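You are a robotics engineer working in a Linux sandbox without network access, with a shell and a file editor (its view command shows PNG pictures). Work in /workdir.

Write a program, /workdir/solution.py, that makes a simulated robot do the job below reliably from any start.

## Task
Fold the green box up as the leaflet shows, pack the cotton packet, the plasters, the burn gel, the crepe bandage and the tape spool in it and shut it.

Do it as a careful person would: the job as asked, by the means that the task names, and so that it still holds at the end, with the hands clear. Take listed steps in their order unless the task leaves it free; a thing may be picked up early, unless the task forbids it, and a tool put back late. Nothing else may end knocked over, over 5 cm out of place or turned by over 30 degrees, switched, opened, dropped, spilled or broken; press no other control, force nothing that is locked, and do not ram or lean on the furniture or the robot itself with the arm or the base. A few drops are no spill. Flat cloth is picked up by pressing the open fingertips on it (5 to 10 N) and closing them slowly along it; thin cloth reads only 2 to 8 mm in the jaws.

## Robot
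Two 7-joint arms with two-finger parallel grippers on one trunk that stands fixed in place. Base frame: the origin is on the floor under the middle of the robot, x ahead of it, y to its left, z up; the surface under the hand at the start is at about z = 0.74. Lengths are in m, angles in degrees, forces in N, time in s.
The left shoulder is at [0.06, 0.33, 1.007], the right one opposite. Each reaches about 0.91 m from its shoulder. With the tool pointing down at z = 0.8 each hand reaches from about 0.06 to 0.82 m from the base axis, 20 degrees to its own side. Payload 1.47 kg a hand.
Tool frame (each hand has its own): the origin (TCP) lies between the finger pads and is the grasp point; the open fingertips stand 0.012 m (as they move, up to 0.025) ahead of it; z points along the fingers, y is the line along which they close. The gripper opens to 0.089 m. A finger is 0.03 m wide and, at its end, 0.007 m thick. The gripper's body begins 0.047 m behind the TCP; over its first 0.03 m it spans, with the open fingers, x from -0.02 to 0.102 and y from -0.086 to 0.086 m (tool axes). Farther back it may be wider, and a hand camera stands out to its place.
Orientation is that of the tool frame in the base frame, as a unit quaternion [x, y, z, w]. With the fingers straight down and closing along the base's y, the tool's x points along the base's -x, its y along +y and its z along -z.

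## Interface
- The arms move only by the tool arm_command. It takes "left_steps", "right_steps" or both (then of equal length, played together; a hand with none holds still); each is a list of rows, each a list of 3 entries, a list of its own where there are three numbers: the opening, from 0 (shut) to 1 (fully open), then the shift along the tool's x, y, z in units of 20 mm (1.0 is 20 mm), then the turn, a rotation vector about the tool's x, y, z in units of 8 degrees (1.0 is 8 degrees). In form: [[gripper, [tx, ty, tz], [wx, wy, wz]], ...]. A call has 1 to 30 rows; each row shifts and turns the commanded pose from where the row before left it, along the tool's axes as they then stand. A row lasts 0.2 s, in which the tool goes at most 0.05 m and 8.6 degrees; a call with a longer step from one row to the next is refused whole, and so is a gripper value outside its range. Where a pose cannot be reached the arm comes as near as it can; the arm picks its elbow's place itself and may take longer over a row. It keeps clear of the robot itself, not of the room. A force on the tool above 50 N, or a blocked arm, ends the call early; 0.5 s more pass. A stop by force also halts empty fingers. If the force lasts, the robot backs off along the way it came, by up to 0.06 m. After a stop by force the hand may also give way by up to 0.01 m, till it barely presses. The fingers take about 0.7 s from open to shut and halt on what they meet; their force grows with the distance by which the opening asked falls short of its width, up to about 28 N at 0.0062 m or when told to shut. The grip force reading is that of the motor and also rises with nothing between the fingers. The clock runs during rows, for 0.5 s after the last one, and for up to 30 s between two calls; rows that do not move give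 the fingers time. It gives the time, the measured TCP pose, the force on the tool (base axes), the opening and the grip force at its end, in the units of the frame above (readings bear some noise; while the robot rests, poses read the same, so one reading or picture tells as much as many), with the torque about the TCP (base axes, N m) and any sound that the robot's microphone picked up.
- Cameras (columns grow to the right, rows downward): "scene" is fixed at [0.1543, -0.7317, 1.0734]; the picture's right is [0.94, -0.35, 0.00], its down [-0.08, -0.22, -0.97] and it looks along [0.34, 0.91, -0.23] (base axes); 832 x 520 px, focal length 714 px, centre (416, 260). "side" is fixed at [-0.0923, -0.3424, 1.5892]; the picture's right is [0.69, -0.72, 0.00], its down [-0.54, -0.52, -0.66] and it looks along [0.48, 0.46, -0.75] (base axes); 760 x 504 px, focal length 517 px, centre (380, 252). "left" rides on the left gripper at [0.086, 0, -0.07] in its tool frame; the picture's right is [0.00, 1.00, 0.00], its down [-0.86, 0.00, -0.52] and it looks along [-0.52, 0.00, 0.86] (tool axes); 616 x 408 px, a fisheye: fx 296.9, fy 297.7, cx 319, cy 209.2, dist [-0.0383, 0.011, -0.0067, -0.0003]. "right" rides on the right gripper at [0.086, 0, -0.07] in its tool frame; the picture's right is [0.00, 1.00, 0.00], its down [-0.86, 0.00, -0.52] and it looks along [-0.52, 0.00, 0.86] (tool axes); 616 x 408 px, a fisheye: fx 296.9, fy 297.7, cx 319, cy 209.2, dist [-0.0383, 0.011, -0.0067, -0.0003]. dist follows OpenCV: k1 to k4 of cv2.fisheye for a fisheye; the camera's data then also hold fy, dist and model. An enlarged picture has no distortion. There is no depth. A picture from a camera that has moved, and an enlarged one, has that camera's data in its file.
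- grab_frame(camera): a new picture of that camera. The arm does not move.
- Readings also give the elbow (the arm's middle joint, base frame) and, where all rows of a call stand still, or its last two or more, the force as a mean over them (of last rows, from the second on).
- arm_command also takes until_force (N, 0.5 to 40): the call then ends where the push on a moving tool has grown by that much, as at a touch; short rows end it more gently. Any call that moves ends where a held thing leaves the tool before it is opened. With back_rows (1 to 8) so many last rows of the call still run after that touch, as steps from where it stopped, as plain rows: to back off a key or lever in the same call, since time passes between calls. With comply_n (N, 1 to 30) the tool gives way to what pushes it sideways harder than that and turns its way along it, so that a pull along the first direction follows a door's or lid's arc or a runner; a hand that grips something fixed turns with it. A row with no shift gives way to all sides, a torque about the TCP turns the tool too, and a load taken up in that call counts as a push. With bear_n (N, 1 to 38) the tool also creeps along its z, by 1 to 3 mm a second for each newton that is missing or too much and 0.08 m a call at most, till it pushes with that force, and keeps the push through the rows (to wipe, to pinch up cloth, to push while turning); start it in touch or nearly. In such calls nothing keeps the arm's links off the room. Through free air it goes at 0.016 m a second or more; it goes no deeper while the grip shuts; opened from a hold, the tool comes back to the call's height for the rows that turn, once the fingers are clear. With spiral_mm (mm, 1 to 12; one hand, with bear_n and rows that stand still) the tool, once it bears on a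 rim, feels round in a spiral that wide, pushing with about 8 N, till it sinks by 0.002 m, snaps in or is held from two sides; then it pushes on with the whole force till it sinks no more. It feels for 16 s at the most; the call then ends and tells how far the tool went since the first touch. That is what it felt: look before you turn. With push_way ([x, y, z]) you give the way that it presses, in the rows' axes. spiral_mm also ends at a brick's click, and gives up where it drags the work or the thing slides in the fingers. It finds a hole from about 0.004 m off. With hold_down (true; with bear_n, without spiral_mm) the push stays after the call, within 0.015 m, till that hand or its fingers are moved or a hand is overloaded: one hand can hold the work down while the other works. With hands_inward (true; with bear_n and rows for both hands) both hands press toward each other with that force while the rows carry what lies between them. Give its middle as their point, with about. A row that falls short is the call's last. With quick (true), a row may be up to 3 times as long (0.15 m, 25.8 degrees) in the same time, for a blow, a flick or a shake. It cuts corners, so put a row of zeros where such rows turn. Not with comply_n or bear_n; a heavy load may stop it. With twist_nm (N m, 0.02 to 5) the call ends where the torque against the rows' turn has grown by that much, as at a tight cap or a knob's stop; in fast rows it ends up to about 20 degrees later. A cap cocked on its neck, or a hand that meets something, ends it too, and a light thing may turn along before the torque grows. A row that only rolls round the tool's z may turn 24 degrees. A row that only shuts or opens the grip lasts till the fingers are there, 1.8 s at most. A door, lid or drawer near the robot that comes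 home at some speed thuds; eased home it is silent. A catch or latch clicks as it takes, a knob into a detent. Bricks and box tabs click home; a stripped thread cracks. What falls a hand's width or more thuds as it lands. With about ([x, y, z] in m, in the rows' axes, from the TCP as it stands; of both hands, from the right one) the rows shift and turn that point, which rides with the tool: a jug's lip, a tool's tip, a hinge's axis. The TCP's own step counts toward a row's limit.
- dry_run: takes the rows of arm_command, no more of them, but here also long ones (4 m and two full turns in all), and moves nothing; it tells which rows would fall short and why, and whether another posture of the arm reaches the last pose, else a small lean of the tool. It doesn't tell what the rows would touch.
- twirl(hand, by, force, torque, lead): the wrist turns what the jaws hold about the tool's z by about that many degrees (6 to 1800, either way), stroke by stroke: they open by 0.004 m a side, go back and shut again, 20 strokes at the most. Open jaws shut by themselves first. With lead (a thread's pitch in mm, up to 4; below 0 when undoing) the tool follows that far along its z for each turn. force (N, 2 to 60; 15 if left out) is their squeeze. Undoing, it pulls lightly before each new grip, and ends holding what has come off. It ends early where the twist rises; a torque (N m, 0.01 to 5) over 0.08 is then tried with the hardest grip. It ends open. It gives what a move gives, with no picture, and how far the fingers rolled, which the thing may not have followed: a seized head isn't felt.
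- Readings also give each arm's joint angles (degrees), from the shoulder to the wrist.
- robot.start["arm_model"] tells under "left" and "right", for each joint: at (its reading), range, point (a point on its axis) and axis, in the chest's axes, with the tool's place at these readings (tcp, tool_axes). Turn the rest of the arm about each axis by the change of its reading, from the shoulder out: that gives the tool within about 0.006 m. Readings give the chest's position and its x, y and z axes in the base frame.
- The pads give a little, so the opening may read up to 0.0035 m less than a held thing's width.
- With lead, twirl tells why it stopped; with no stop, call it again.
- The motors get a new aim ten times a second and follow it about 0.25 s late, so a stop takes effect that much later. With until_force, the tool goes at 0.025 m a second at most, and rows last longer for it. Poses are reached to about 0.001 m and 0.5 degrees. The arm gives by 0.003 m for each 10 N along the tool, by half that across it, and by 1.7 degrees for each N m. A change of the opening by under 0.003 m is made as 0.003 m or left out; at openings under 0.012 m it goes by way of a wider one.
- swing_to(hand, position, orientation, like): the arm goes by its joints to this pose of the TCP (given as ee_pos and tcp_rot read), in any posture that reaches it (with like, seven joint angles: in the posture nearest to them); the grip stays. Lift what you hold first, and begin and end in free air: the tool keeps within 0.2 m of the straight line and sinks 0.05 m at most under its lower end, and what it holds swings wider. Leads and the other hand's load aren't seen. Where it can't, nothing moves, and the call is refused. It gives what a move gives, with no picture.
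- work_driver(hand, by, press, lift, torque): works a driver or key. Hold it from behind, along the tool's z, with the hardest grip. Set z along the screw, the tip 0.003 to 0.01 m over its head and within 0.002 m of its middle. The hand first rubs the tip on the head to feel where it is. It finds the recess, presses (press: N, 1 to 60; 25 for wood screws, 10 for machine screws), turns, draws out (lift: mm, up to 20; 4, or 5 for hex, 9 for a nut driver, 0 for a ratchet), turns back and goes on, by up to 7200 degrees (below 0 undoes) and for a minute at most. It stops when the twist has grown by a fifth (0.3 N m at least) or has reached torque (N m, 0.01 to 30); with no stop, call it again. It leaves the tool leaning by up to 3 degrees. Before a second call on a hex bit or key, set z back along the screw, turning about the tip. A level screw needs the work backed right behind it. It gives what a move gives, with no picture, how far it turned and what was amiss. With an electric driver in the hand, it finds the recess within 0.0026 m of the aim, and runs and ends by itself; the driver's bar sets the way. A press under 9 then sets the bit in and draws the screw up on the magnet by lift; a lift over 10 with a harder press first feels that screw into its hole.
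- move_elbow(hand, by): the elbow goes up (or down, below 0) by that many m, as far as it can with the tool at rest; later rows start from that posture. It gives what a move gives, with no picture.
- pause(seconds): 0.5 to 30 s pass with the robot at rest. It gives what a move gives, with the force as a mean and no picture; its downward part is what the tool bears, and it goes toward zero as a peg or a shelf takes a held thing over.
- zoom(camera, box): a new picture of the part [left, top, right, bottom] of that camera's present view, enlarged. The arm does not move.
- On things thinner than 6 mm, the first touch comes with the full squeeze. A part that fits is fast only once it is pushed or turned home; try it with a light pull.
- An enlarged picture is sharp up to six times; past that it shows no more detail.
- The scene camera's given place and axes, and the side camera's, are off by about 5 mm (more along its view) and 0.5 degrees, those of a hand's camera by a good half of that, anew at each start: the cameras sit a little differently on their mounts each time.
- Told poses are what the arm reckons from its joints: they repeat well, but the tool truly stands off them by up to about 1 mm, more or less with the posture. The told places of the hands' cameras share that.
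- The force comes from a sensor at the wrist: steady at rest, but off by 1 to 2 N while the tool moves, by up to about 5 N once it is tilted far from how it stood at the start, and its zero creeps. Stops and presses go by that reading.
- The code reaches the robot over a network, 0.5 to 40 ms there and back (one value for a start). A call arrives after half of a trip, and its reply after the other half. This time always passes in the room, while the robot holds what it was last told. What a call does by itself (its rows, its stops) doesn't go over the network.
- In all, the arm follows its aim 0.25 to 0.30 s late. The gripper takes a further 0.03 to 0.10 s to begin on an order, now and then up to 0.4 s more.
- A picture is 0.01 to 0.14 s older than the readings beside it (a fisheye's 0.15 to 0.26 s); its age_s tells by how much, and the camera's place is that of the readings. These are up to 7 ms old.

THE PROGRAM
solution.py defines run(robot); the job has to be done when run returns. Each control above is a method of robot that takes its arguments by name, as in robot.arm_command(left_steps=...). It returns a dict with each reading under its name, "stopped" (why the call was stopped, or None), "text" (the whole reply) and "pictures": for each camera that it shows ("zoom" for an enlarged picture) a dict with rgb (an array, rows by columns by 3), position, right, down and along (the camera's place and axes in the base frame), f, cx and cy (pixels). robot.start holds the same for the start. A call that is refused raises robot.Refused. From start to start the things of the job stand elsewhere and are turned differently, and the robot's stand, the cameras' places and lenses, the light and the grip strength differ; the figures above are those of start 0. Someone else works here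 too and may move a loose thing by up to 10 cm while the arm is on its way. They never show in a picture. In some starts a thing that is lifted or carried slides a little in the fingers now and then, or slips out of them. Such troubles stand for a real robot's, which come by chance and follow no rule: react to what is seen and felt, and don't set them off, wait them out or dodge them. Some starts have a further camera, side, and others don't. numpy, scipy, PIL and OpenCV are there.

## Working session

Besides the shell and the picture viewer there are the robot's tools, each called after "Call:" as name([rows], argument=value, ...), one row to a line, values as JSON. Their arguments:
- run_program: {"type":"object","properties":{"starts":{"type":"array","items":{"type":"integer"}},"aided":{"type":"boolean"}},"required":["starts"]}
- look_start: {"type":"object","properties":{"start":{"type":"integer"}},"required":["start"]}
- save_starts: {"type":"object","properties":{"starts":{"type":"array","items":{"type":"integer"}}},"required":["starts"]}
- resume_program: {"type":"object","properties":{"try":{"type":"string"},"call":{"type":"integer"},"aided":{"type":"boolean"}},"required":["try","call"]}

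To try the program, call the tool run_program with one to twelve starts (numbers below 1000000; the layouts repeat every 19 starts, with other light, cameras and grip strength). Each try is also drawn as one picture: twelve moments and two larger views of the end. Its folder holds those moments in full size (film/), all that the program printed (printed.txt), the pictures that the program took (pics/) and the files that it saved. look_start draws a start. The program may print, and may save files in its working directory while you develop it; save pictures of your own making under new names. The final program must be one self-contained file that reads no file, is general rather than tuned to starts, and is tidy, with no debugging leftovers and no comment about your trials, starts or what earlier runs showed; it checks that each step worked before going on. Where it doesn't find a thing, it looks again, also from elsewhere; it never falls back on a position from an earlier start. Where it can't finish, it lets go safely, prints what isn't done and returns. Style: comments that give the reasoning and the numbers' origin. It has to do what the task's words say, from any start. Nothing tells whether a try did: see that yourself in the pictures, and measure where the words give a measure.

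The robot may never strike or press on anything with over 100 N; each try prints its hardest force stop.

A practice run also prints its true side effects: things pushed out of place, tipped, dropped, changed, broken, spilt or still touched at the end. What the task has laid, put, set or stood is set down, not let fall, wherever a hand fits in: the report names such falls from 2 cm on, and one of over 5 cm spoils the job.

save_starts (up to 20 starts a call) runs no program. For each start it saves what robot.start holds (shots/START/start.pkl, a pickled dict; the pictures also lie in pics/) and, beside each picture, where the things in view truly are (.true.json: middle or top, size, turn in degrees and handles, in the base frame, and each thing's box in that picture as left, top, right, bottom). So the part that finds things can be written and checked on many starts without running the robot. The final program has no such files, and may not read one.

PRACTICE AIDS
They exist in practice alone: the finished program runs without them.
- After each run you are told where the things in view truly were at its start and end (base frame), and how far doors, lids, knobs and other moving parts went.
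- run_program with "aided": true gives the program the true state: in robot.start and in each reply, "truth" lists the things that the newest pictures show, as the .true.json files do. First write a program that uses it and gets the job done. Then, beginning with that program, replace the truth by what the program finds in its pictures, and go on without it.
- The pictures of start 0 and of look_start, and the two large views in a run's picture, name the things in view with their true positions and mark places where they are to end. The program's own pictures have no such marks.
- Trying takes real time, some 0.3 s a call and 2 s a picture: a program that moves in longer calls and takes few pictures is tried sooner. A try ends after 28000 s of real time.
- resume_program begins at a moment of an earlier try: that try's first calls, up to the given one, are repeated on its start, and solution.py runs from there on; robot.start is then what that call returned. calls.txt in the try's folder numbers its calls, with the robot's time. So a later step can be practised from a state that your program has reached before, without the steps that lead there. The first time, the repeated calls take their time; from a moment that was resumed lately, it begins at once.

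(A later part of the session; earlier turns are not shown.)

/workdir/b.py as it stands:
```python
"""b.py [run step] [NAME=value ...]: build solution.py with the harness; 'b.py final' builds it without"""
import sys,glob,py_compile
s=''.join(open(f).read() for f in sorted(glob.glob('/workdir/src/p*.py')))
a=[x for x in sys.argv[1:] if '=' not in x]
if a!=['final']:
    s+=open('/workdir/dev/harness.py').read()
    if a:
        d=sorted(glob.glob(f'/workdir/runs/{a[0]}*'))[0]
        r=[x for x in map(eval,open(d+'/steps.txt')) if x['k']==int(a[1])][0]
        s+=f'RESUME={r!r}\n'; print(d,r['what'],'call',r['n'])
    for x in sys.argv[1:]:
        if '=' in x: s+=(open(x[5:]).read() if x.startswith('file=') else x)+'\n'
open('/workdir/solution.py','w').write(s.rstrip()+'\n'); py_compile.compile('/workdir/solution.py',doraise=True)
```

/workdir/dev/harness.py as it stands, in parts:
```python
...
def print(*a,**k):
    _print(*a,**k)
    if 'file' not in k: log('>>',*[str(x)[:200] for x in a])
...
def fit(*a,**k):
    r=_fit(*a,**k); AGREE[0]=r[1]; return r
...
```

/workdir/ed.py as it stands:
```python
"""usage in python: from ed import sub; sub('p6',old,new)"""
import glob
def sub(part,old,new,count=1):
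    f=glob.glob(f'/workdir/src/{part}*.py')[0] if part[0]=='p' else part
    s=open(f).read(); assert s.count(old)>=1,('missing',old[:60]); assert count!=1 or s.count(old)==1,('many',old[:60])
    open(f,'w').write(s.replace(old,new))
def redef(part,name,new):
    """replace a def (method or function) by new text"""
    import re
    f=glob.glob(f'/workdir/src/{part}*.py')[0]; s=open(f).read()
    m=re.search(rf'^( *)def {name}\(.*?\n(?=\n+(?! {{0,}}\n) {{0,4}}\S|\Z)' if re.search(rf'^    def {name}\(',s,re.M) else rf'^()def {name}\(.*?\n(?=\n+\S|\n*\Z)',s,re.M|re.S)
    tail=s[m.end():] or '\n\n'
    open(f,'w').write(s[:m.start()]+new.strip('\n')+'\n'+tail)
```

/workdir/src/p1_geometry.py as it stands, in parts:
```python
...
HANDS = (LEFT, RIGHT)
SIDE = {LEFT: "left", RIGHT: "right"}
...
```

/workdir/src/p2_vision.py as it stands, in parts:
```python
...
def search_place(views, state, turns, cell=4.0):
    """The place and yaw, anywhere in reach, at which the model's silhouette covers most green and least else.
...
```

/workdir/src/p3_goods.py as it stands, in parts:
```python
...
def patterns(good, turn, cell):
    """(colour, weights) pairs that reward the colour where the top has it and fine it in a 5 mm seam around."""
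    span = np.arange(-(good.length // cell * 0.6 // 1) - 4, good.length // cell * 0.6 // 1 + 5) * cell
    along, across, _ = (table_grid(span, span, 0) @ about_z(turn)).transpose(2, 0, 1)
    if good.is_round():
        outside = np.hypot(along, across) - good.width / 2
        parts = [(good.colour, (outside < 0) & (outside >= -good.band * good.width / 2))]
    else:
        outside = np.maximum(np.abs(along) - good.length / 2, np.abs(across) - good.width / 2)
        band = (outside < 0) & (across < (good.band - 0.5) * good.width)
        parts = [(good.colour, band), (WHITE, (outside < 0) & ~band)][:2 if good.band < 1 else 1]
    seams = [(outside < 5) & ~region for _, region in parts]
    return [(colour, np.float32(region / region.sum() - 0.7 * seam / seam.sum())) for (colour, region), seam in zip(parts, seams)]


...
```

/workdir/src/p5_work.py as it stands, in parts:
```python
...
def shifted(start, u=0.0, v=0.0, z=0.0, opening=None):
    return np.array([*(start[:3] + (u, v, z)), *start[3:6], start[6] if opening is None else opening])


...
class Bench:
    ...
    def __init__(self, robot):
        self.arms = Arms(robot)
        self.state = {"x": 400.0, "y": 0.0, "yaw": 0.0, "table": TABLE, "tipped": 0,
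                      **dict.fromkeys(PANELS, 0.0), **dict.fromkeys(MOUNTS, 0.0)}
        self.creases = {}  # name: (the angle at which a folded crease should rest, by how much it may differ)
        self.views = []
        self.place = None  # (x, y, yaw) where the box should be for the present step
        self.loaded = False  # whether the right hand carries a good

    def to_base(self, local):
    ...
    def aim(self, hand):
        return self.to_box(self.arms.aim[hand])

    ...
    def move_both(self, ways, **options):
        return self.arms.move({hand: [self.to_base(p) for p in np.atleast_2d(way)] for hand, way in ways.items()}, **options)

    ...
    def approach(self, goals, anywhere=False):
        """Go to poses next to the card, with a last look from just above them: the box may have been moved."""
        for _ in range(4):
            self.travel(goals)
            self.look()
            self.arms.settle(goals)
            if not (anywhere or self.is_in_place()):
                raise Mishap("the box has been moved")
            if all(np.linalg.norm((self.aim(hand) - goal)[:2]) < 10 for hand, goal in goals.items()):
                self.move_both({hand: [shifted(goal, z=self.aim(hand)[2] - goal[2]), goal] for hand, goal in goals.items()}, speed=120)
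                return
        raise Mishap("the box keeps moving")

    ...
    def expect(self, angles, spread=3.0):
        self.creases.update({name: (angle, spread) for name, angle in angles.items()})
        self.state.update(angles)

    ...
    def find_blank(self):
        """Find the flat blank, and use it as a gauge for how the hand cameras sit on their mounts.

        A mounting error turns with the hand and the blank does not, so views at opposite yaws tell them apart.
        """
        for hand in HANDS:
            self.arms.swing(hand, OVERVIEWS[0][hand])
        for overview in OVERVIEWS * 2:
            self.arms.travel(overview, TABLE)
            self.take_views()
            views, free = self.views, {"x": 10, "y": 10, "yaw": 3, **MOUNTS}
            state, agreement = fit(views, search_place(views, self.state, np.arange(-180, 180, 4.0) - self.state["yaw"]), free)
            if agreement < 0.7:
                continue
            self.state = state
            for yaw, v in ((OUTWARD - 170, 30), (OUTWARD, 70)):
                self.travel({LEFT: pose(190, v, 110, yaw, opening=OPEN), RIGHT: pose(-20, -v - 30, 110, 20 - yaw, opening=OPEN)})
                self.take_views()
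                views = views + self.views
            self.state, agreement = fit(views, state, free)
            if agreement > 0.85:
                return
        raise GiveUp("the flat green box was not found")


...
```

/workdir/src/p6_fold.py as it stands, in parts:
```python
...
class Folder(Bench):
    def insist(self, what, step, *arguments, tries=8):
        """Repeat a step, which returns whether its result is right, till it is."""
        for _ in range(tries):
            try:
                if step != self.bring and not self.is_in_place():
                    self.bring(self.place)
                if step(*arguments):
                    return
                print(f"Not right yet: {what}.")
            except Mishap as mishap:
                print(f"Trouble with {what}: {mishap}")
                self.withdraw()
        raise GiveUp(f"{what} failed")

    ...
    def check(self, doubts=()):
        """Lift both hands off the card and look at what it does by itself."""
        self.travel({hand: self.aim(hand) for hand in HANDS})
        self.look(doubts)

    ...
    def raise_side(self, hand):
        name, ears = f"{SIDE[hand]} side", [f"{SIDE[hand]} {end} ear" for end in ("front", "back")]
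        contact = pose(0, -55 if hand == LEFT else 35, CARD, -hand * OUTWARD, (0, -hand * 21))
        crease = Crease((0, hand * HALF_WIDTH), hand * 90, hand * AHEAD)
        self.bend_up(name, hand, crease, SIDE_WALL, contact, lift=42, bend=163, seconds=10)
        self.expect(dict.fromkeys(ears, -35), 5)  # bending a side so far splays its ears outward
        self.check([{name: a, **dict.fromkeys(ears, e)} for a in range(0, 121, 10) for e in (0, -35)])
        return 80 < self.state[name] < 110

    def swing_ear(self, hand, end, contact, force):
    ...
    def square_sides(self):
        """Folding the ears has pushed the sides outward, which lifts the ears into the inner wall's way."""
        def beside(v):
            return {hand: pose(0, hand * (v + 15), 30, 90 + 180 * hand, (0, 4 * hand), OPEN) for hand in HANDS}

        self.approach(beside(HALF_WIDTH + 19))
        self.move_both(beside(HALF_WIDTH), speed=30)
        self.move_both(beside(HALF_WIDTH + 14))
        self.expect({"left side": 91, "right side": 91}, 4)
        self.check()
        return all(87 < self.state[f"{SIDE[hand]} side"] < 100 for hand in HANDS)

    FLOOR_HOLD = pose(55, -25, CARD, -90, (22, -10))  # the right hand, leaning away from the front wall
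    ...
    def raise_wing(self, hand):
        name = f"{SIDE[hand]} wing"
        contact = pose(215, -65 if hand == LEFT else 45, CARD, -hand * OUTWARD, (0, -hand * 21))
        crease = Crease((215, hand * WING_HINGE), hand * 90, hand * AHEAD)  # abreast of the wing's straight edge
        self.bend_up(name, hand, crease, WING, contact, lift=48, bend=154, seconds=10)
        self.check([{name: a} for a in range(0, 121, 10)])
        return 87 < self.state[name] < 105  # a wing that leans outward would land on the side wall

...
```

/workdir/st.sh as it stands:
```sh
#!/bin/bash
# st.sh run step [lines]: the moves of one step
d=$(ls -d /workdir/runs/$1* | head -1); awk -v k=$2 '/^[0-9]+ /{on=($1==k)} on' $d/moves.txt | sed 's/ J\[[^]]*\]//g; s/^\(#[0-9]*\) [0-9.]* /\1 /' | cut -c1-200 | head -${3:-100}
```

```bash
cd /workdir && cat runs/116_start1004/log.txt | cut -c1-200; ./st.sh 116_start1004 2; ./st.sh 116_start1004 3; sed -n 56,145p runs/115_start1004/calls.txt | tr '\n' ';'
```

```text
  blank 14 [387,188,-28] q0.95 err [-1,0.2,-0.1]
  mounts [0.4,2,-5,-0.1,0,-0.2,-0.6,0,-5.5,0.1,-0.2,-0.1]
1 bringing the blank into reach #14 t24
  look 18 [387,188,-28] q0.98 err [-1.1,-0.1,-0.1]
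  look 32 [401,204,-17] q0.99 err [-1,0.1,0.3]
2 raising the left side #32 t44
  look 36 [400,205,-17] q0.96 err [-2.4,0.4,0.3]
  look 56 [400,203,-17] q0.97 err [-2.4,0.3,0.2] LS=93(92) LFE=-32(-30) LBE=-31(-30)
3 raising the right side #56 t84
  look 60 [402,203,-17] q0.98 err [-0.2,-0.5,0.2]
  look 79 [405,206,-17] q0.99 err [-0.3,-0.2,0.2] RS=90(91) RFE=-30(-29) RBE=-31(-29)
4 bringing the front into reach #79 t125
  look 83 [404,206,-17] q0.99 err [-1.3,0.2,0.3]
  look 91 [435,174,-7] q0.96 err [-1.1,0.2,-0.4]
5 folding in the right front ear #91 t139
  look 95 [436,174,-8] q1.00 err [-0.6,-0.1,-0.6] RS=94(90)
  look 108 [437,174,-8] q0.96 err [-0.2,-0.2,-0.5] RS=84(84) RFE=90(89)
6 folding in the left front ear #108 t161
  look 112 [435,174,-7] q0.97 err [-2.3,0.3,-0.5]
  look 125 [436,176,-7] q0.94 err [-2.4,0.8,-0.4] LS=86(85) LFE=88(88) RFE=94(89)
7 squaring the sides #125 t183
  look 129 [437,175,-7] q0.97 err [-1,0,-0.4] RBE=-35(-29)
  look 136 [437,175,-7] q0.97 err [-0.8,0,-0.4] LS=96(92) RS=92(92) RBE=-35(-29)
end 136 real 197
2 raising the left side #32 t44
#33 L [-0.3,113,89.8] F [0,-0.2,-0.1] g88.8/0.0 R [0.1,-55.6,89.1] F [0.1,0,0.1] g0.0/15.0 
  look 36 [400,205,-17] q0.96 err [-2.4,0.4,0.3]
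#37 L [0.5,114.4,17] F [0,-0.5,-0.1] g88.8/0.0 R [0.4,-54,20.1] F [-0.1,0,-0.1] g0.0/15.2 
#38 R [1,-53,7.2] F [-1.1,-4.3,12.6] g0.0/14.1 
#39 R [0.9,-53,7.2] F [-1.5,-4.4,20.8] g0.0/14.0 
#40 R [1,-53,7.2] F [-2.1,-4.5,25] g0.0/14.4 
#41 R [1,-53.1,7.4] F [0,1.3,24.5] g0.0/14.1 
#42 L [0.4,104.8,5.5] F [1.5,9,-0.6] g89.2/0.2 other [-0.6,-0.8,26.1] LS=4 
#43 L [0.2,104.5,4.6] F [0.1,10.7,-0.5] g89.2/0.4 other [-0.5,-0.9,25.8] 
#44 L [0.1,103.8,10.6] F [1,9.2,-1] g89.2/0.3 other [-0.7,-1.2,26.1] LS=9 
#45 L [0.3,101.4,19.2] F [0,10.2,-0.8] g89.2/0.1 other [-0.7,-1.5,26.5] LS=19 
#46 L [0.3,97.5,27.7] F [-1,11.3,1.8] g89.2/0.4 other [-0.7,-1.6,26.2] LS=29 
#47 L [0.3,92.4,34.7] F [-0.8,10.4,3.5] g89.2/0.7 other [-0.7,-1.7,26.3] LS=38 
#48 L [-0.3,113.4,10.8] F [0,-0.3,-0.2] g88.8/0.1 other [-0.8,-1.5,26.4] LS=15 
#49 L [1.8,52.4,25.2] F [-3.7,13.1,8.5] g34.0/4.4 other [-0.6,-2.2,26.6] LS=148 LFE=-30 LBE=-30 
#51 L [0.4,102.7,70.2] F [-0.3,-0.4,-0.5] g30.4/0.1 other [-0.7,-2.6,26.6] LS=92 
#52 R [0.9,-54.4,32.7] F [-0.1,0.4,-0.5] g0.0/15.0 
#53 L [0,102.7,90.2] F [0.2,0,-0.4] g30.4/0.0 R [1.6,-54.7,90.4] F [-0.2,-0.2,-0.4] g0.0/14.8 
  look 56 [400,203,-17] q0.97 err [-2.4,0.3,0.2] LS=93(92) LFE=-32(-30) LBE=-31(-30)
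3 raising the right side #56 t84
#57 L [0.7,35.6,89.9] F [-0.2,-0.4,-0.6] g0.0/14.7 R [0,-113,90.7] F [-0.1,0.5,-0.3] g88.8/0.1 
  look 60 [402,203,-17] q0.98 err [-0.2,-0.5,0.2]
#61 L [0.1,35.2,19.5] F [-0.3,-0.6,0.1] g0.0/14.3 R [0.8,-113.5,17.2] F [-0.1,0.1,0.3] g88.8/0.0 
#62 L [1.6,35.4,8] F [-7.2,-2.9,22.5] g0.0/14.1 box [404,203,0,-17] 
#63 L [1.5,35.4,7.8] F [-3.3,-0.5,25.4] g0.0/14.4 
#64 L [1.6,35.3,7.8] F [-0.9,0.2,25.8] g0.0/13.7 
#65 other [-1.1,0.2,26.2] R [1.1,-104.3,3.1] F [-0.4,-6.9,0.1] g88.8/0.6 
#66 other [-1.1,0.5,26.3] R [0.9,-104,3.9] F [0.7,-8.8,-0.3] g88.8/0.3 
#67 other [-1.1,0.7,25.7] R [1.4,-103.2,9.2] F [0.2,-10.3,-1.1] g89.2/0.6 RS=8 
#68 other [-0.9,0.7,25.7] R [1.1,-100.4,19.8] F [0.2,-8.2,-1.1] g89.2/0.7 RS=20 
#69 other [-1.2,2.2,25.8] R [1.3,-95.8,25.4] F [-0.9,-10.1,0.7] g89.2/0.3 RS=26 box [405,205,0,-17] 
#70 other [-1.1,2.5,25.6] R [1.2,-90.9,32.9] F [0.1,-12.7,4.8] g89.2/0.3 RS=36 
#71 other [-1.3,2.1,26.1] R [0.8,-112.7,10.9] F [-0.1,-0.1,0.1] g88.8/0.0 RS=13 
#72 other [-1,3.8,25.3] R [0.8,-50.2,23.4] F [-2.2,-15.5,9.5] g33.5/6.1 RS=147 RFE=-28 RBE=-28 
#74 other [-0.9,3.4,25.4] R [0,-102.4,69] F [0,-0.1,-0.1] g30.0/0.0 RS=91 
#75 L [2.6,37.9,32.5] F [0.2,-0.3,-0.5] g0.0/14.4 
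#76 L [2.1,38.9,90.7] F [-0.1,0,-0.6] g0.0/14.8 R [-0.1,-102,90.2] F [-0.3,-0.1,-0.1] g30.0/0.1 
  look 79 [405,206,-17] q0.99 err [-0.3,-0.2,0.2] RS=90(91) RFE=-30(-29) RBE=-31(-29)
56 87.5 s arm_command;57 88.5 s pause;58 88.5 s grab_frame;59 88.6 s grab_frame;60 90.5 s arm_command;61 91.6 s arm_command;62 92.3 s arm_command;63 94.0 s arm_command;64 94.8 s arm_command;65 95.5 s arm_command;66 96.4 s arm_command;67 97.5 s arm_command;68 98.6 s arm_command;69 100.3 s arm_command;70 101.0 s arm_command;71 101.8 s arm_command;72 102.7 s arm_command;73 103.4 s arm_command;74 104.1 s arm_command;75 106.0 s arm_command;76 112.4 s arm_command;77 122.9 s pause;78 124.8 s arm_command;79 126.9 s arm_command;80 128.0 s arm_command;81 129.1 s pause;82 129.1 s grab_frame;83 129.2 s grab_frame;84 133.2 s arm_command;85 134.2 s pause;86 134.2 s grab_frame;87 134.3 s grab_frame;88 136.0 s arm_command;89 137.1 s arm_command;90 138.4 s arm_command;91 139.4 s arm_command;92 140.5 s arm_command;93 141.5 s pause;94 141.5 s grab_frame;95 141.6 s grab_frame;96 145.9 s arm_command;97 146.9 s pause;98 146.9 s grab_frame;99 146.9 s grab_frame;100 148.8 s arm_command;101 149.9 s arm_command;102 150.7 s arm_command;103 151.4 s arm_command;104 152.1 s arm_command;105 155.6 s arm_command;106 157.1 s pause;107 158.4 s arm_command;108 160.6 s arm_command;109 161.9 s arm_command;110 162.9 s pause;111 162.9 s grab_frame;112 163.0 s grab_frame;113 166.8 s arm_command;114 167.8 s pause;115 167.8 s grab_frame;116 167.9 s grab_frame;117 169.8 s arm_command;118 170.9 s arm_command;119 171.6 s arm_command;120 172.3 s arm_command;121 173.0 s arm_command;122 176.6 s arm_command;123 178.1 s pause;124 179.4 s arm_command;125 181.7 s arm_command;126 183.0 s arm_command;127 184.0 s pause;128 184.0 s grab_frame;129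 184.1 s grab_frame;130 190.4 s arm_command;131 191.4 s pause;132 191.4 s grab_frame;133 191.5 s grab_frame;134 193.2 s arm_command;135 194.5 s arm_command;136 195.2 s arm_command;137 196.4 s arm_command;138 197.4 s pause;139 197.4 s grab_frame;140 197.5 s grab_frame;141 198.8 s arm_command;142 199.8 s pause;143 199.8 s grab_frame;144 199.9 s grab_frame;145 201.6 s arm_command;
```

```bash
cd /workdir && cat > solution.py <<'E'
def run(robot):
    r=robot.start
    print({k:r[k] for k in r if 'ee_pos' in k or k.endswith('_force') or 'width' in k})
    r=robot.grab_frame(camera='scene')
    for t in r.get('truth',[]):
        if t['name'] in ('green box','green box right side','green box right back ear'): print(t['name'],t.get('centre'),t.get('yaw'),t.get('now'))
E
```

```text
(no output)
```

Call:
resume_program(try="115_start1004", call=62, aided=true)

```text
start 1004: the program ran to its end; ended at 92 s after 1 calls; force stops 0; side effects: aid box is still touched; picture: runs/117_start1004/film.png
truly, at the start (base frame, m): green box middle [0.388, 0.188, 0.741], turned -118.0 degrees; cotton packet middle [0.485, -0.068, 0.761], turned -78.0 degrees; green box inside top [0.39, 0.187, 0.743], turned -118.0 degrees; plasters middle [0.409, -0.163, 0.759], turned -92.0 degrees; burn gel middle [0.298, -0.122, 0.76], turned -82.0 degrees; crepe bandage middle [0.491, -0.164, 0.761], turned -86.0 degrees; tape spool middle [0.387, -0.067, 0.758], turned -86.0 degrees; green box back wall middle [0.479, 0.139, 0.741], turned to -0.0 degrees (shut 90.0, open 0.0); green box left back ear middle [0.536, 0.248, 0.741], turned to 0.0 degrees (shut 90.0, open 0.0); green box left side middle [0.446, 0.297, 0.741], turned to -0.0 degrees (shut 90.0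, open 0.0); goods board middle [0.396, -0.116, 0.744], turned -86.0 degrees; green box lid middle [0.566, 0.093, 0.741], turned to -0.0 degrees (shut 90.0, open 0.0); green box left lid wing middle [0.621, 0.191, 0.741], turned to 0.0 degrees (shut 90.0, open 0.0); green box front wall middle [0.297, 0.236, 0.741], turned to -0.0 degrees (shut 90.0, open 0.0); green box right back ear middle [0.421, 0.031, 0.741], turned to 0.0 degrees (shut 90.0, open 0.0); green box right side middle [0.33, 0.079, 0.741], turned to 0.0 degrees (shut 90.0, open 0.0)
truly, at the end (base frame, m): green box middle [0.404, 0.204, 0.741], turned -107.0 degrees; cotton packet middle [0.485, -0.068, 0.761], turned -78.0 degrees; green box inside top [0.406, 0.203, 0.743], turned -107.0 degrees; plasters middle [0.409, -0.163, 0.759], turned -92.0 degrees; burn gel middle [0.298, -0.122, 0.76], turned -82.0 degrees; crepe bandage middle [0.491, -0.164, 0.761], turned -86.0 degrees; tape spool middle [0.387, -0.067, 0.758], turned -86.0 degrees; green box right side middle [0.369, 0.086, 0.742], turned to 0.0 degrees (shut 90.0, open 0.0); green box left side middle [0.431, 0.295, 0.768], turned to 93.5 degrees (shut 90.0, open 0.0); green box right back ear middle [0.467, 0.056, 0.742], turned to 0.0 degrees (shut 90.0, open 0.0); green box right front ear middle [0.271, 0.115, 0.742], turned to 0.1 degrees (shut 90.0, open 0.0); green box front wall middle [0.305, 0.233, 0.742], turned to 0.0 degrees (shut 90.0, open 0.0); green box back wall middle [0.503, 0.174, 0.742], turned to 0.0 degrees (shut 90.0, open 0.0); green box left front ear middle [0.344, 0.339, 0.769], turned to -36.7 degrees (shut 90.0, open 0.0); green box left back ear middle [0.529, 0.284, 0.769], turned to -36.7 degrees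 (shut 90.0, open 0.0); green box wall top middle [0.277, 0.242, 0.742], turned to -0.0 degrees (shut 90.0, open 0.0)
truly, parts that move: green box back wall turns from 90 (shut) to 0 (open) degrees: -0 at the start, -0 to -0 on the way, 0 at the end; green box left back ear turns from 90 (shut) to 0 (open) degrees: 0 at the start, -67.6 to 0 on the way, -36.7 at the end; green box left side turns from 90 (shut) to 0 (open) degrees: -0 at the start, -0 to 157.6 on the way, 93.5 at the end; green box lid turns from 90 (shut) to 0 (open) degrees: -0 at the start, -0 to -0 on the way, -0 at the end; green box left lid wing turns from 90 (shut) to 0 (open) degrees: 0 at the start, 0 to 0 on the way, 0 at the end; green box front wall turns from 90 (shut) to 0 (open) degrees: -0 at the start, -0 to -0 on the way, 0 at the end; green box right back ear turns from 90 (shut) to 0 (open) degrees: 0 at the start, 0 to 0 on the way, 0 at the end; green box right side turns from 90 (shut) to 0 (open) degrees: 0 at the start, 0 to 0 on the way, 0 at the end
{'left_ee_pos': [0.4163, 0.2457, 0.7705], 'left_force': [-2.5, -1.6, 24.5], 'left_grip_width': 0.0, 'left_grasp_force': 14.1, 'right_ee_pos': [0.3701, 0.0935, 0.77], 'right_force': [0.0, 0.3, -0.5], 'right_grip_width': 0.0888, 'right_grasp_force': 0.1}
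green box [0.404, 0.204, 0.741] -107.0 None
green box right side [0.369, 0.086, 0.742] None 0.0
green box right back ear [0.467, 0.056, 0.742] None 0.0
```

Call:
resume_program(try="115_start1004", call=77, aided=true)

```text
start 1004: the program ran to its end; ended at 123 s after 1 calls; force stops 0; side effects: aid box is still touched; aid box right side is still touched; picture: runs/118_start1004/film.png
truly, at the start (base frame, m): green box middle [0.388, 0.188, 0.741], turned -118.0 degrees; cotton packet middle [0.485, -0.068, 0.761], turned -78.0 degrees; green box inside top [0.39, 0.187, 0.743], turned -118.0 degrees; plasters middle [0.409, -0.163, 0.759], turned -92.0 degrees; burn gel middle [0.298, -0.122, 0.76], turned -82.0 degrees; crepe bandage middle [0.491, -0.164, 0.761], turned -86.0 degrees; tape spool middle [0.387, -0.067, 0.758], turned -86.0 degrees; green box back wall middle [0.479, 0.139, 0.741], turned to -0.0 degrees (shut 90.0, open 0.0); green box left back ear middle [0.536, 0.248, 0.741], turned to 0.0 degrees (shut 90.0, open 0.0); green box left side middle [0.446, 0.297, 0.741], turned to -0.0 degrees (shut 90.0, open 0.0); goods board middle [0.396, -0.116, 0.744], turned -86.0 degrees; green box lid middle [0.566, 0.093, 0.741], turned to -0.0 degrees (shut 90.0, open 0.0); green box left lid wing middle [0.621, 0.191, 0.741], turned to 0.0 degrees (shut 90.0, open 0.0); green box front wall middle [0.297, 0.236, 0.741], turned to -0.0 degrees (shut 90.0, open 0.0); green box right back ear middle [0.421, 0.031, 0.741], turned to 0.0 degrees (shut 90.0, open 0.0); green box right side middle [0.33, 0.079, 0.741], turned to 0.0 degrees (shut 90.0, open 0.0)
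truly, at the end (base frame, m): green box middle [0.407, 0.209, 0.741], turned -107.0 degrees; cotton packet middle [0.485, -0.068, 0.761], turned -78.0 degrees; green box inside top [0.409, 0.209, 0.743], turned -107.0 degrees; plasters middle [0.409, -0.163, 0.759], turned -92.0 degrees; burn gel middle [0.298, -0.122, 0.76], turned -82.0 degrees; crepe bandage middle [0.491, -0.164, 0.761], turned -86.0 degrees; tape spool middle [0.387, -0.067, 0.758], turned -86.0 degrees; green box right side middle [0.385, 0.138, 0.757], turned to 144.8 degrees (shut 90.0, open 0.0); green box left side middle [0.434, 0.3, 0.768], turned to 93.3 degrees (shut 90.0, open 0.0); green box right back ear middle [0.479, 0.102, 0.766], turned to -23.8 degrees (shut 90.0, open 0.0); green box right front ear middle [0.288, 0.16, 0.766], turned to -23.8 degrees (shut 90.0, open 0.0); green box front wall middle [0.308, 0.239, 0.742], turned to 0.0 degrees (shut 90.0, open 0.0); green box back wall middle [0.506, 0.18, 0.742], turned to 0.0 degrees (shut 90.0, open 0.0); green box left front ear middle [0.347, 0.345, 0.769], turned to -36.7 degrees (shut 90.0, open 0.0); green box left back ear middle [0.532, 0.289, 0.769], turned to -36.6 degrees (shut 90.0, open 0.0); green box wall top middle [0.279, 0.248, 0.742], turned to -0.0 degrees (shut 90.0, open 0.0)
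truly, parts that move: green box back wall turns from 90 (shut) to 0 (open) degrees: -0 at the start, -0 to -0 on the way, 0 at the end; green box left back ear turns from 90 (shut) to 0 (open) degrees: 0 at the start, -36.7 to 0 on the way, -36.6 at the end; green box left side turns from 90 (shut) to 0 (open) degrees: -0 at the start, -0 to 93.5 on the way, 93.3 at the end; green box lid turns from 90 (shut) to 0 (open) degrees: -0 at the start, -0 to -0 on the way, -0 at the end; green box left lid wing turns from 90 (shut) to 0 (open) degrees: 0 at the start, 0 to 0 on the way, 0 at the end; green box front wall turns from 90 (shut) to 0 (open) degrees: -0 at the start, -0 to 0.1 on the way, 0 at the end; green box right back ear turns from 90 (shut) to 0 (open) degrees: 0 at the start, -23.8 to 0 on the way, -23.8 at the end; green box right side turns from 90 (shut) to 0 (open) degrees: 0 at the start, 0 to 144.8 on the way, 144.8 at the end
{'left_ee_pos': [0.4182, 0.2494, 0.7705], 'left_force': [0.5, 5.9, 22.8], 'left_grip_width': 0.0, 'left_grasp_force': 14.0, 'right_ee_pos': [0.3863, 0.1468, 0.7844], 'right_force': [-2.6, -7.3, 4.5], 'right_grip_width': 0.0332, 'right_grasp_force': 2.8}
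green box [0.407, 0.209, 0.741] -107.0 None
green box right side [0.385, 0.138, 0.757] None 144.8
green box right back ear [0.479, 0.102, 0.766] None -23.8
```

```bash
cd /workdir && grep -h -A3 -E "^[23] raising" runs/11[246]_start*/log.txt | grep -E "look.*(LFE|RFE)" | sed 's/.*\] //' | head -50
cat > /tmp/e.py <<'E'
import sys; sys.path.insert(0,'/workdir')
from ed import *
sub('p6','''        self.expect(dict.fromkeys(ears, -35), 5)  # bending a side so far splays its ears outward
        self.check([{name: a, **dict.fromkeys(ears, e)} for a in range(0, 121, 10) for e in (0, -35)])
        return 80 < self.state[name] < 110
''','''        # A full bend leaves the ears splayed by about 35 degrees. Each degree that the side lacks takes 4 off that,
        # so they show a shortfall better than the side itself, and it cannot be mended once they are folded in.
        self.expect(dict.fromkeys(ears, -35), 5)
        self.check([{name: a, **dict.fromkeys(ears, e)} for a in range(0, 121, 10) for e in (0, -15, -35)])
        return 80 < self.state[name] < 110 and np.mean([self.state[ear] for ear in ears]) < -22 + 4 * self.retries
''')
sub('p6','''        return all(87 < self.state[f"{SIDE[hand]} side"] < 100 for hand in HANDS)
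''','''        return all(abs(self.state[f"{SIDE[hand]} side"] - 93) < 6 + 2 * self.retries for hand in HANDS)
''')
sub('p6','''        """Repeat a step, which returns whether its result is right, till it is."""
        for _ in range(tries):
''','''        """Repeat a step, which returns whether its result is right, till it is."""
        for self.retries in range(tries):
''')
sub('p5','''        self.loaded = False  # whether the right hand carries a good
''','''        self.retries = 0  # of the present step; checks that only secure a margin for later steps ease with each
        self.loaded = False  # whether the right hand carries a good
''')
E
python3 /tmp/e.py
cat > /tmp/x1.py <<'E'
_bu=Folder.bend_up
def bu(s,name,*a,**k):
    if 'side' in name and s.retries==0: k['bend']=150
    return _bu(s,name,*a,**k)
Folder.bend_up=bu
E
python3 b.py STOP_AFTER=11 file=/tmp/x1.py
```

```text
LS=94(93) LFE=-35(-35) LBE=-36(-35)
RS=95(94) RFE=-38(-38) RBE=-39(-38)
LS=94(94) LFE=-40(-38) LBE=-37(-38)
RS=94(94) RFE=-39(-38) RBE=-38(-38)
LS=94(94) LFE=-40(-39) LBE=-39(-39)
RS=92(93) RFE=-35(-34) RBE=-35(-34)
LS=97(94) LFE=-42(-38) LBE=-39(-38)
RS=93(93) RFE=-36(-35) RBE=-36(-35)
LS=93(92) LFE=-37(-34) LBE=-34(-34)
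RS=93(94) RFE=-40(-37) RBE=-38(-37)
LS=93(94) LFE=-42(-38) LBE=-38(-38)
RS=93(94) RFE=-39(-38) RBE=-39(-38)
LS=93(93) LFE=-36(-34) LBE=-34(-34)
RS=94(94) RFE=-40(-38) RBE=-38(-38)
LS=93(93) LFE=-37(-34) LBE=-35(-34)
RS=93(94) RFE=-39(-38) RBE=-38(-38)
LS=94(94) LFE=-40(-38) LBE=-37(-38)
RS=93(94) RFE=-39(-37) RBE=-38(-37)
LS=93(94) LFE=-41(-38) LBE=-39(-38)
RS=93(93) RFE=-37(-35) RBE=-36(-35)
LS=95(94) LFE=-41(-38) LBE=-38(-38)
RS=93(93) RFE=-38(-37) RBE=-37(-36)
LS=94(94) LFE=-40(-38) LBE=-38(-38)
RS=91(93) RFE=-37(-36) RBE=-37(-36)
LS=93(94) LFE=-41(-37) LBE=-38(-37)
RS=94(93) RFE=-39(-36) RBE=-37(-36)
LS=94(94) LFE=-40(-38) LBE=-38(-38)
RS=93(93) RFE=-38(-36) RBE=-37(-36)
LS=94(94) LFE=-42(-39) LBE=-39(-39)
RS=93(92) RFE=-35(-33) RBE=-34(-33)
LS=93(93) LFE=-37(-35) LBE=-36(-35)
RS=94(94) RFE=-39(-38) RBE=-38(-38)
LS=94(94) LFE=-41(-39) LBE=-38(-39)
RS=94(94) RFE=-40(-38) RBE=-38(-38)
LS=95(94) LFE=-40(-38) LBE=-38(-38)
RS=93(94) RFE=-40(-38) RBE=-38(-38)
LS=93(93) LFE=-38(-36) LBE=-37(-36)
RS=94(94) RFE=-39(-38) RBE=-39(-38)
LS=93(92) LFE=-32(-30) LBE=-31(-30)
RS=90(91) RFE=-30(-29) RBE=-31(-29)
```

Call:
run_program(starts=[1004,3,8], aided=true)

```text
start 1004: the program ran to its end; ended at 365 s after 251 calls; force stops 0; side effects: none; picture: runs/119_start1004/film.png
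truly, at the start (base frame, m): green box middle [0.388, 0.188, 0.741], turned -118.0 degrees; cotton packet middle [0.485, -0.068, 0.761], turned -78.0 degrees; green box inside top [0.39, 0.187, 0.743], turned -118.0 degrees; plasters middle [0.409, -0.163, 0.759], turned -92.0 degrees; burn gel middle [0.298, -0.122, 0.76], turned -82.0 degrees; crepe bandage middle [0.491, -0.164, 0.761], turned -86.0 degrees; tape spool middle [0.387, -0.067, 0.758], turned -86.0 degrees; green box back wall middle [0.479, 0.139, 0.741], turned to -0.0 degrees (shut 90.0, open 0.0); green box left back ear middle [0.536, 0.248, 0.741], turned to 0.0 degrees (shut 90.0, open 0.0); green box left side middle [0.446, 0.297, 0.741], turned to -0.0 degrees (shut 90.0, open 0.0); goods board middle [0.396, -0.116, 0.744], turned -86.0 degrees; green box lid middle [0.566, 0.093, 0.741], turned to -0.0 degrees (shut 90.0, open 0.0); green box left lid wing middle [0.621, 0.191, 0.741], turned to 0.0 degrees (shut 90.0, open 0.0); green box front wall middle [0.297, 0.236, 0.741], turned to -0.0 degrees (shut 90.0, open 0.0); green box right back ear middle [0.421, 0.031, 0.741], turned to 0.0 degrees (shut 90.0, open 0.0); green box right side middle [0.33, 0.079, 0.741], turned to 0.0 degrees (shut 90.0, open 0.0)
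truly, at the end (base frame, m): green box middle [0.267, 0.194, 0.742], turned -92.0 degrees; cotton packet middle [0.485, -0.068, 0.761], turned -78.0 degrees; green box inside top [0.268, 0.194, 0.743], turned -92.0 degrees; plasters middle [0.409, -0.163, 0.759], turned -92.0 degrees; burn gel middle [0.298, -0.122, 0.76], turned -82.0 degrees; crepe bandage middle [0.491, -0.164, 0.761], turned -86.0 degrees; tape spool middle [0.387, -0.067, 0.758], turned -86.0 degrees; green box right side middle [0.263, 0.098, 0.768], turned to 90.8 degrees (shut 90.0, open 0.0); green box right front ear middle [0.19, 0.13, 0.768], turned to 89.6 degrees (shut 90.0, open 0.0); green box right back ear middle [0.358, 0.076, 0.768], turned to -37.2 degrees (shut 90.0, open 0.0); green box wall top middle [0.193, 0.197, 0.794], turned to 93.8 degrees (shut 90.0, open 0.0); green box inner wall middle [0.197, 0.197, 0.768], turned to 85.4 degrees (shut 90.0, open 0.0); green box front wall middle [0.19, 0.197, 0.768], turned to 89.5 degrees (shut 90.0, open 0.0); green box back wall middle [0.37, 0.19, 0.742], turned to -0.2 degrees (shut 90.0, open 0.0); green box left front ear middle [0.196, 0.264, 0.767], turned to 89.6 degrees (shut 90.0, open 0.0); green box left side middle [0.271, 0.29, 0.768], turned to 91.4 degrees (shut 90.0, open 0.0)
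truly, parts that move: green box back wall turns from 90 (shut) to 0 (open) degrees: -0 at the start, -0.2 to 0.1 on the way, -0.2 at the end; green box left back ear turns from 90 (shut) to 0 (open) degrees: 0 at the start, -69.9 to 0 on the way, -38.9 at the end; green box left side turns from 90 (shut) to 0 (open) degrees: -0 at the start, -0 to 158.3 on the way, 91.4 at the end; green box lid turns from 90 (shut) to 0 (open) degrees: -0 at the start, -0 to -0 on the way, -0 at the end; green box left lid wing turns from 90 (shut) to 0 (open) degrees: 0 at the start, 0 to 0.1 on the way, 0.1 at the end; green box front wall turns from 90 (shut) to 0 (open) degrees: -0 at the start, -0 to 90.6 on the way, 89.5 at the end; green box right back ear turns from 90 (shut) to 0 (open) degrees: 0 at the start, -67.4 to 0 on the way, -37.2 at the end; green box right side turns from 90 (shut) to 0 (open) degrees: 0 at the start, 0 to 157.5 on the way, 90.8 at the end
Not right yet: raising the left side.
Not right yet: raising the right side.

start 3: the program ran to its end; ended at 367 s after 253 calls; force stops 0; side effects: none; picture: runs/119_start3/film.png
truly, at the start (base frame, m): green box middle [0.381, 0.203, 0.741], turned -112.0 degrees; cotton packet middle [0.506, -0.071, 0.761], turned -82.0 degrees; green box inside top [0.383, 0.202, 0.743], turned -112.0 degrees; plasters middle [0.424, -0.162, 0.759], turned -96.0 degrees; burn gel middle [0.316, -0.115, 0.76], turned -86.0 degrees; crepe bandage middle [0.506, -0.167, 0.761], turned -90.0 degrees; tape spool middle [0.409, -0.064, 0.758], turned -90.0 degrees; goods board middle [0.414, -0.114, 0.744], turned -90.0 degrees; green box back wall middle [0.477, 0.165, 0.741], turned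 to -0.0 degrees (shut 90.0, open 0.0); green box left side middle [0.427, 0.317, 0.741], turned to 0.0 degrees (shut 90.0, open 0.0); green box front wall middle [0.285, 0.241, 0.741], turned to -0.0 degrees (shut 90.0, open 0.0); green box left back ear middle [0.522, 0.279, 0.741], turned to 0.0 degrees (shut 90.0, open 0.0); green box right side middle [0.336, 0.088, 0.741], turned to 0.0 degrees (shut 90.0, open 0.0); green box wall top middle [0.258, 0.252, 0.741], turned to -0.0 degrees (shut 90.0, open 0.0); green box left front ear middle [0.331, 0.355, 0.741], turned to -0.0 degrees (shut 90.0, open 0.0); green box right lid wing middle [0.53, 0.023, 0.741], turned to 0.0 degrees (shut 90.0, open 0.0)
truly, at the end (base frame, m): green box middle [0.265, 0.195, 0.742], turned -92.0 degrees; cotton packet middle [0.506, -0.071, 0.761], turned -82.0 degrees; green box inside top [0.267, 0.195, 0.743], turned -92.0 degrees; plasters middle [0.424, -0.162, 0.759], turned -96.0 degrees; burn gel middle [0.316, -0.115, 0.76], turned -86.0 degrees; crepe bandage middle [0.506, -0.167, 0.761], turned -90.0 degrees; tape spool middle [0.409, -0.064, 0.758], turned -90.0 degrees; green box right side middle [0.262, 0.099, 0.768], turned to 90.8 degrees (shut 90.0, open 0.0); green box right front ear middle [0.189, 0.131, 0.768], turned to 89.6 degrees (shut 90.0, open 0.0); green box right back ear middle [0.357, 0.077, 0.768], turned to -38.4 degrees (shut 90.0, open 0.0); green box wall top middle [0.192, 0.198, 0.794], turned to 93.6 degrees (shut 90.0, open 0.0); green box inner wall middle [0.195, 0.197, 0.768], turned to 85.6 degrees (shut 90.0, open 0.0); green box front wall middle [0.188, 0.198, 0.768], turned to 89.5 degrees (shut 90.0, open 0.0); green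 box back wall middle [0.368, 0.191, 0.742], turned to 0.0 degrees (shut 90.0, open 0.0); green box left front ear middle [0.194, 0.264, 0.767], turned to 89.6 degrees (shut 90.0, open 0.0); green box left side middle [0.269, 0.291, 0.768], turned to 91.4 degrees (shut 90.0, open 0.0)
truly, parts that move: green box back wall turns from 90 (shut) to 0 (open) degrees: -0 at the start, -0 to 0.1 on the way, 0 at the end; green box left side turns from 90 (shut) to 0 (open) degrees: 0 at the start, 0 to 157.8 on the way, 91.4 at the end; green box front wall turns from 90 (shut) to 0 (open) degrees: -0 at the start, -0 to 90.6 on the way, 89.5 at the end; green box left back ear turns from 90 (shut) to 0 (open) degrees: 0 at the start, -68.6 to 0 on the way, -38.1 at the end; green box right side turns from 90 (shut) to 0 (open) degrees: 0 at the start, 0 to 157.9 on the way, 90.8 at the end; green box wall top turns from 90 (shut) to 0 (open) degrees: -0 at the start, -0 to 97.7 on the way, 93.6 at the end; green box left front ear turns from 90 (shut) to 0 (open) degrees: -0 at the start, -68.6 to 162.3 on the way, 89.6 at the end; green box right lid wing turns from 90 (shut) to 0 (open) degrees: 0 at the start, 0 to 0 on the way, 0 at the end
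Not right yet: raising the left side.
Not right yet: raising the right side.

start 8: the program ran to its end; ended at 371 s after 253 calls; force stops 0; side effects: none; picture: runs/119_start8/film.png
truly, at the start (base frame, m): green box middle [0.396, 0.154, 0.741], turned -104.0 degrees; cotton packet middle [0.53, -0.088, 0.761], turned -89.0 degrees; green box inside top [0.398, 0.154, 0.743], turned -104.0 degrees; plasters middle [0.437, -0.167, 0.759], turned -103.0 degrees; burn gel middle [0.336, -0.107, 0.76], turned -93.0 degrees; crepe bandage middle [0.518, -0.183, 0.761], turned -97.0 degrees; tape spool middle [0.434, -0.068, 0.758], turned -97.0 degrees; green box left side middle [0.426, 0.274, 0.741], turned to 0.0 degrees (shut 90.0, open 0.0); green box back wall middle [0.497, 0.13, 0.741], turned to -0.0 degrees (shut 90.0, open 0.0); green box left back ear middle [0.525, 0.249, 0.741], turned to 0.0 degrees (shut 90.0, open 0.0); green box front wall middle [0.296, 0.178, 0.741], turned to -0.0 degrees (shut 90.0, open 0.0); green box left front ear middle [0.326, 0.298, 0.741], turned to -0.0 degrees (shut 90.0, open 0.0); green box wall top middle [0.267, 0.185, 0.741], turned to -0.0 degrees (shut 90.0, open 0.0); goods board middle [0.433, -0.118, 0.744], turned -97.0 degrees; green box right side middle [0.367, 0.034, 0.741], turned to 0.0 degrees (shut 90.0, open 0.0); green box right back ear middle [0.467, 0.01, 0.741], turned to 0.0 degrees (shut 90.0, open 0.0)
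truly, at the end (base frame, m): green box middle [0.266, 0.195, 0.742], turned -92.0 degrees; cotton packet middle [0.53, -0.088, 0.761], turned -89.0 degrees; green box inside top [0.268, 0.195, 0.743], turned -92.0 degrees; plasters middle [0.437, -0.167, 0.759], turned -103.0 degrees; burn gel middle [0.336, -0.107, 0.76], turned -93.0 degrees; crepe bandage middle [0.518, -0.183, 0.761], turned -97.0 degrees; tape spool middle [0.434, -0.068, 0.758], turned -97.0 degrees; green box right side middle [0.262, 0.099, 0.768], turned to 90.8 degrees (shut 90.0, open 0.0); green box right front ear middle [0.19, 0.131, 0.768], turned to 89.6 degrees (shut 90.0, open 0.0); green box right back ear middle [0.358, 0.077, 0.768], turned to -38.3 degrees (shut 90.0, open 0.0); green box wall top middle [0.192, 0.198, 0.794], turned to 93.7 degrees (shut 90.0, open 0.0); green box inner wall middle [0.196, 0.198, 0.768], turned to 85.5 degrees (shut 90.0, open 0.0); green box front wall middle [0.189, 0.198, 0.768], turned to 89.5 degrees (shut 90.0, open 0.0); green box back wall middle [0.369, 0.191, 0.742], turned to -0.0 degrees (shut 90.0, open 0.0); green box left front ear middle [0.195, 0.264, 0.767], turned to 89.6 degrees (shut 90.0, open 0.0); green box left side middle [0.269, 0.291, 0.768], turned to 91.3 degrees (shut 90.0, open 0.0)
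truly, parts that move: green box left side turns from 90 (shut) to 0 (open) degrees: 0 at the start, 0 to 158.3 on the way, 91.3 at the end; green box back wall turns from 90 (shut) to 0 (open) degrees: -0 at the start, -0 to -0 on the way, -0 at the end; green box left back ear turns from 90 (shut) to 0 (open) degrees: 0 at the start, -70.1 to 0 on the way, -39.1 at the end; green box front wall turns from 90 (shut) to 0 (open) degrees: -0 at the start, -0 to 90.6 on the way, 89.5 at the end; green box left front ear turns from 90 (shut) to 0 (open) degrees: -0 at the start, -70.1 to 163.8 on the way, 89.6 at the end; green box wall top turns from 90 (shut) to 0 (open) degrees: -0 at the start, -0 to 97.8 on the way, 93.7 at the end; green box right side turns from 90 (shut) to 0 (open) degrees: 0 at the start, 0 to 157.8 on the way, 90.8 at the end; green box right back ear turns from 90 (shut) to 0 (open) degrees: 0 at the start, -68.6 to 0.1 on the way, -38.3 at the end
Not right yet: raising the left side.
Not right yet: raising the right side.
```

```bash
cd /workdir && grep -h -A6 -E "^[23] raising" runs/119_start*/log.txt | grep -E "look.*(LFE|RFE)" | sed 's/.*\] //' | head -14
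cat > /tmp/e.py <<'E'
import sys; sys.path.insert(0,'/workdir')
from ed import *
sub('p6','''        return 87 < self.state[name] < 105  # a wing that leans outward would land on the side wall''',
'''        return 87 - self.retries < self.state[name] < 105  # a wing that leans outward would land on the side wall''')
sub('p6','''        for self.retries in range(tries):
''','''        for retries in range(tries):
            self.retries = retries
''')
E
python3 /tmp/e.py; python3 b.py final; awk 'length>128{print FILENAME": "FNR": "length}' src/*.py; python3 -m pyflakes solution.py 2>&1 | head
```

```text
LS=91(86) LFE=-12(-9) LBE=-10(-9)
LS=95(94) LFE=-41(-39) LBE=-38(-39)
RS=90(85) RFE=-9(-6) RBE=-8(-6)
RFE=-39(-37) RBE=-38(-37)
LS=90(85) LFE=-10(-6) LBE=-8(-6)
LFE=-40(-38) LBE=-39(-38)
LS=95(94) RS=90(86) RFE=-12(-9) RBE=-11(-9)
RS=93(94) RFE=-41(-38) RBE=-39(-38)
LS=91(85) LFE=-11(-6) LBE=-9(-6)
LFE=-40(-39) LBE=-40(-39)
RS=90(85) RFE=-11(-9) RBE=-11(-9)
RS=94(94) RFE=-40(-38) RBE=-39(-38)
src/p3_goods.py: 62: 130
src/p5_work.py: 82: 135
src/p5_work.py: 155: 129
src/p6_fold.py: 147: 130
src/p7_pack.py: 79: 129
src/p7_pack.py: 117: 131
src/p7_pack.py: 277: 130
python3.13: No module named pyflakes
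```

```bash
cd /workdir && awk 'length>128{print FILENAME": "FNR": "$0}' src/*.py
cat > /tmp/e.py <<'E'
import sys; sys.path.insert(0,'/workdir')
from ed import *
sub('p3','''    return [(colour, np.float32(region / region.sum() - 0.7 * seam / seam.sum())) for (colour, region), seam in zip(parts, seams)]''',
'''    return [(colour, np.float32(region / region.sum() - 0.7 * seam / seam.sum()))
            for (colour, region), seam in zip(parts, seams)]''')
sub('p5','''                self.move_both({hand: [shifted(goal, z=self.aim(hand)[2] - goal[2]), goal] for hand, goal in goals.items()}, speed=120)''',
'''                ways = {hand: [shifted(goal, z=self.aim(hand)[2] - goal[2]), goal] for hand, goal in goals.items()}
                self.move_both(ways, speed=120)''')
sub('p5','''            state, agreement = fit(views, search_place(views, self.state, np.arange(-180, 180, 4.0) - self.state["yaw"]), free)''',
'''            turns = np.arange(-180, 180, 4.0) - self.state["yaw"]
            state, agreement = fit(views, search_place(views, self.state, turns), free)''')
E
python3 /tmp/e.py; awk 'length>128{print FILENAME": "FNR": "$0}' src/*.py
```

```text
src/p3_goods.py: 62:     return [(colour, np.float32(region / region.sum() - 0.7 * seam / seam.sum())) for (colour, region), seam in zip(parts, seams)]
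src/p5_work.py: 82:                 self.move_both({hand: [shifted(goal, z=self.aim(hand)[2] - goal[2]), goal] for hand, goal in goals.items()}, speed=120)
src/p5_work.py: 155:                 self.travel({LEFT: pose(190, v, 110, yaw, opening=OPEN), RIGHT: pose(-20, -v - 30, 110, 20 - yaw, opening=OPEN)})
src/p6_fold.py: 147:         way = [crease.pad(*r * heading(share * angle)) for share, r in ((0.75, radius + 6), (0.5, length - 2), (0.3, length + 3))]
src/p7_pack.py: 79:                 view = self.look_down(x, y, HOVER, -AHEAD, 55)  # the camera is nearly over it then, and the hand's shadow off it
src/p7_pack.py: 117:         """Lower the open jaws round a good. If a finger is blocked, edge away from that side, or draw the good away by its top."""
src/p7_pack.py: 277:             self.move(LEFT, [*(pinching(slope, (u, WALL + 8)) for slope, u in ((166.5, -64), (168, -69), (170, -78), (172, -91))),
src/p5_work.py: 157:                 self.travel({LEFT: pose(190, v, 110, yaw, opening=OPEN), RIGHT: pose(-20, -v - 30, 110, 20 - yaw, opening=OPEN)})
src/p6_fold.py: 147:         way = [crease.pad(*r * heading(share * angle)) for share, r in ((0.75, radius + 6), (0.5, length - 2), (0.3, length + 3))]
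src/p7_pack.py: 79:                 view = self.look_down(x, y, HOVER, -AHEAD, 55)  # the camera is nearly over it then, and the hand's shadow off it
src/p7_pack.py: 117:         """Lower the open jaws round a good. If a finger is blocked, edge away from that side, or draw the good away by its top."""
src/p7_pack.py: 277:             self.move(LEFT, [*(pinching(slope, (u, WALL + 8)) for slope, u in ((166.5, -64), (168, -69), (170, -78), (172, -91))),
```

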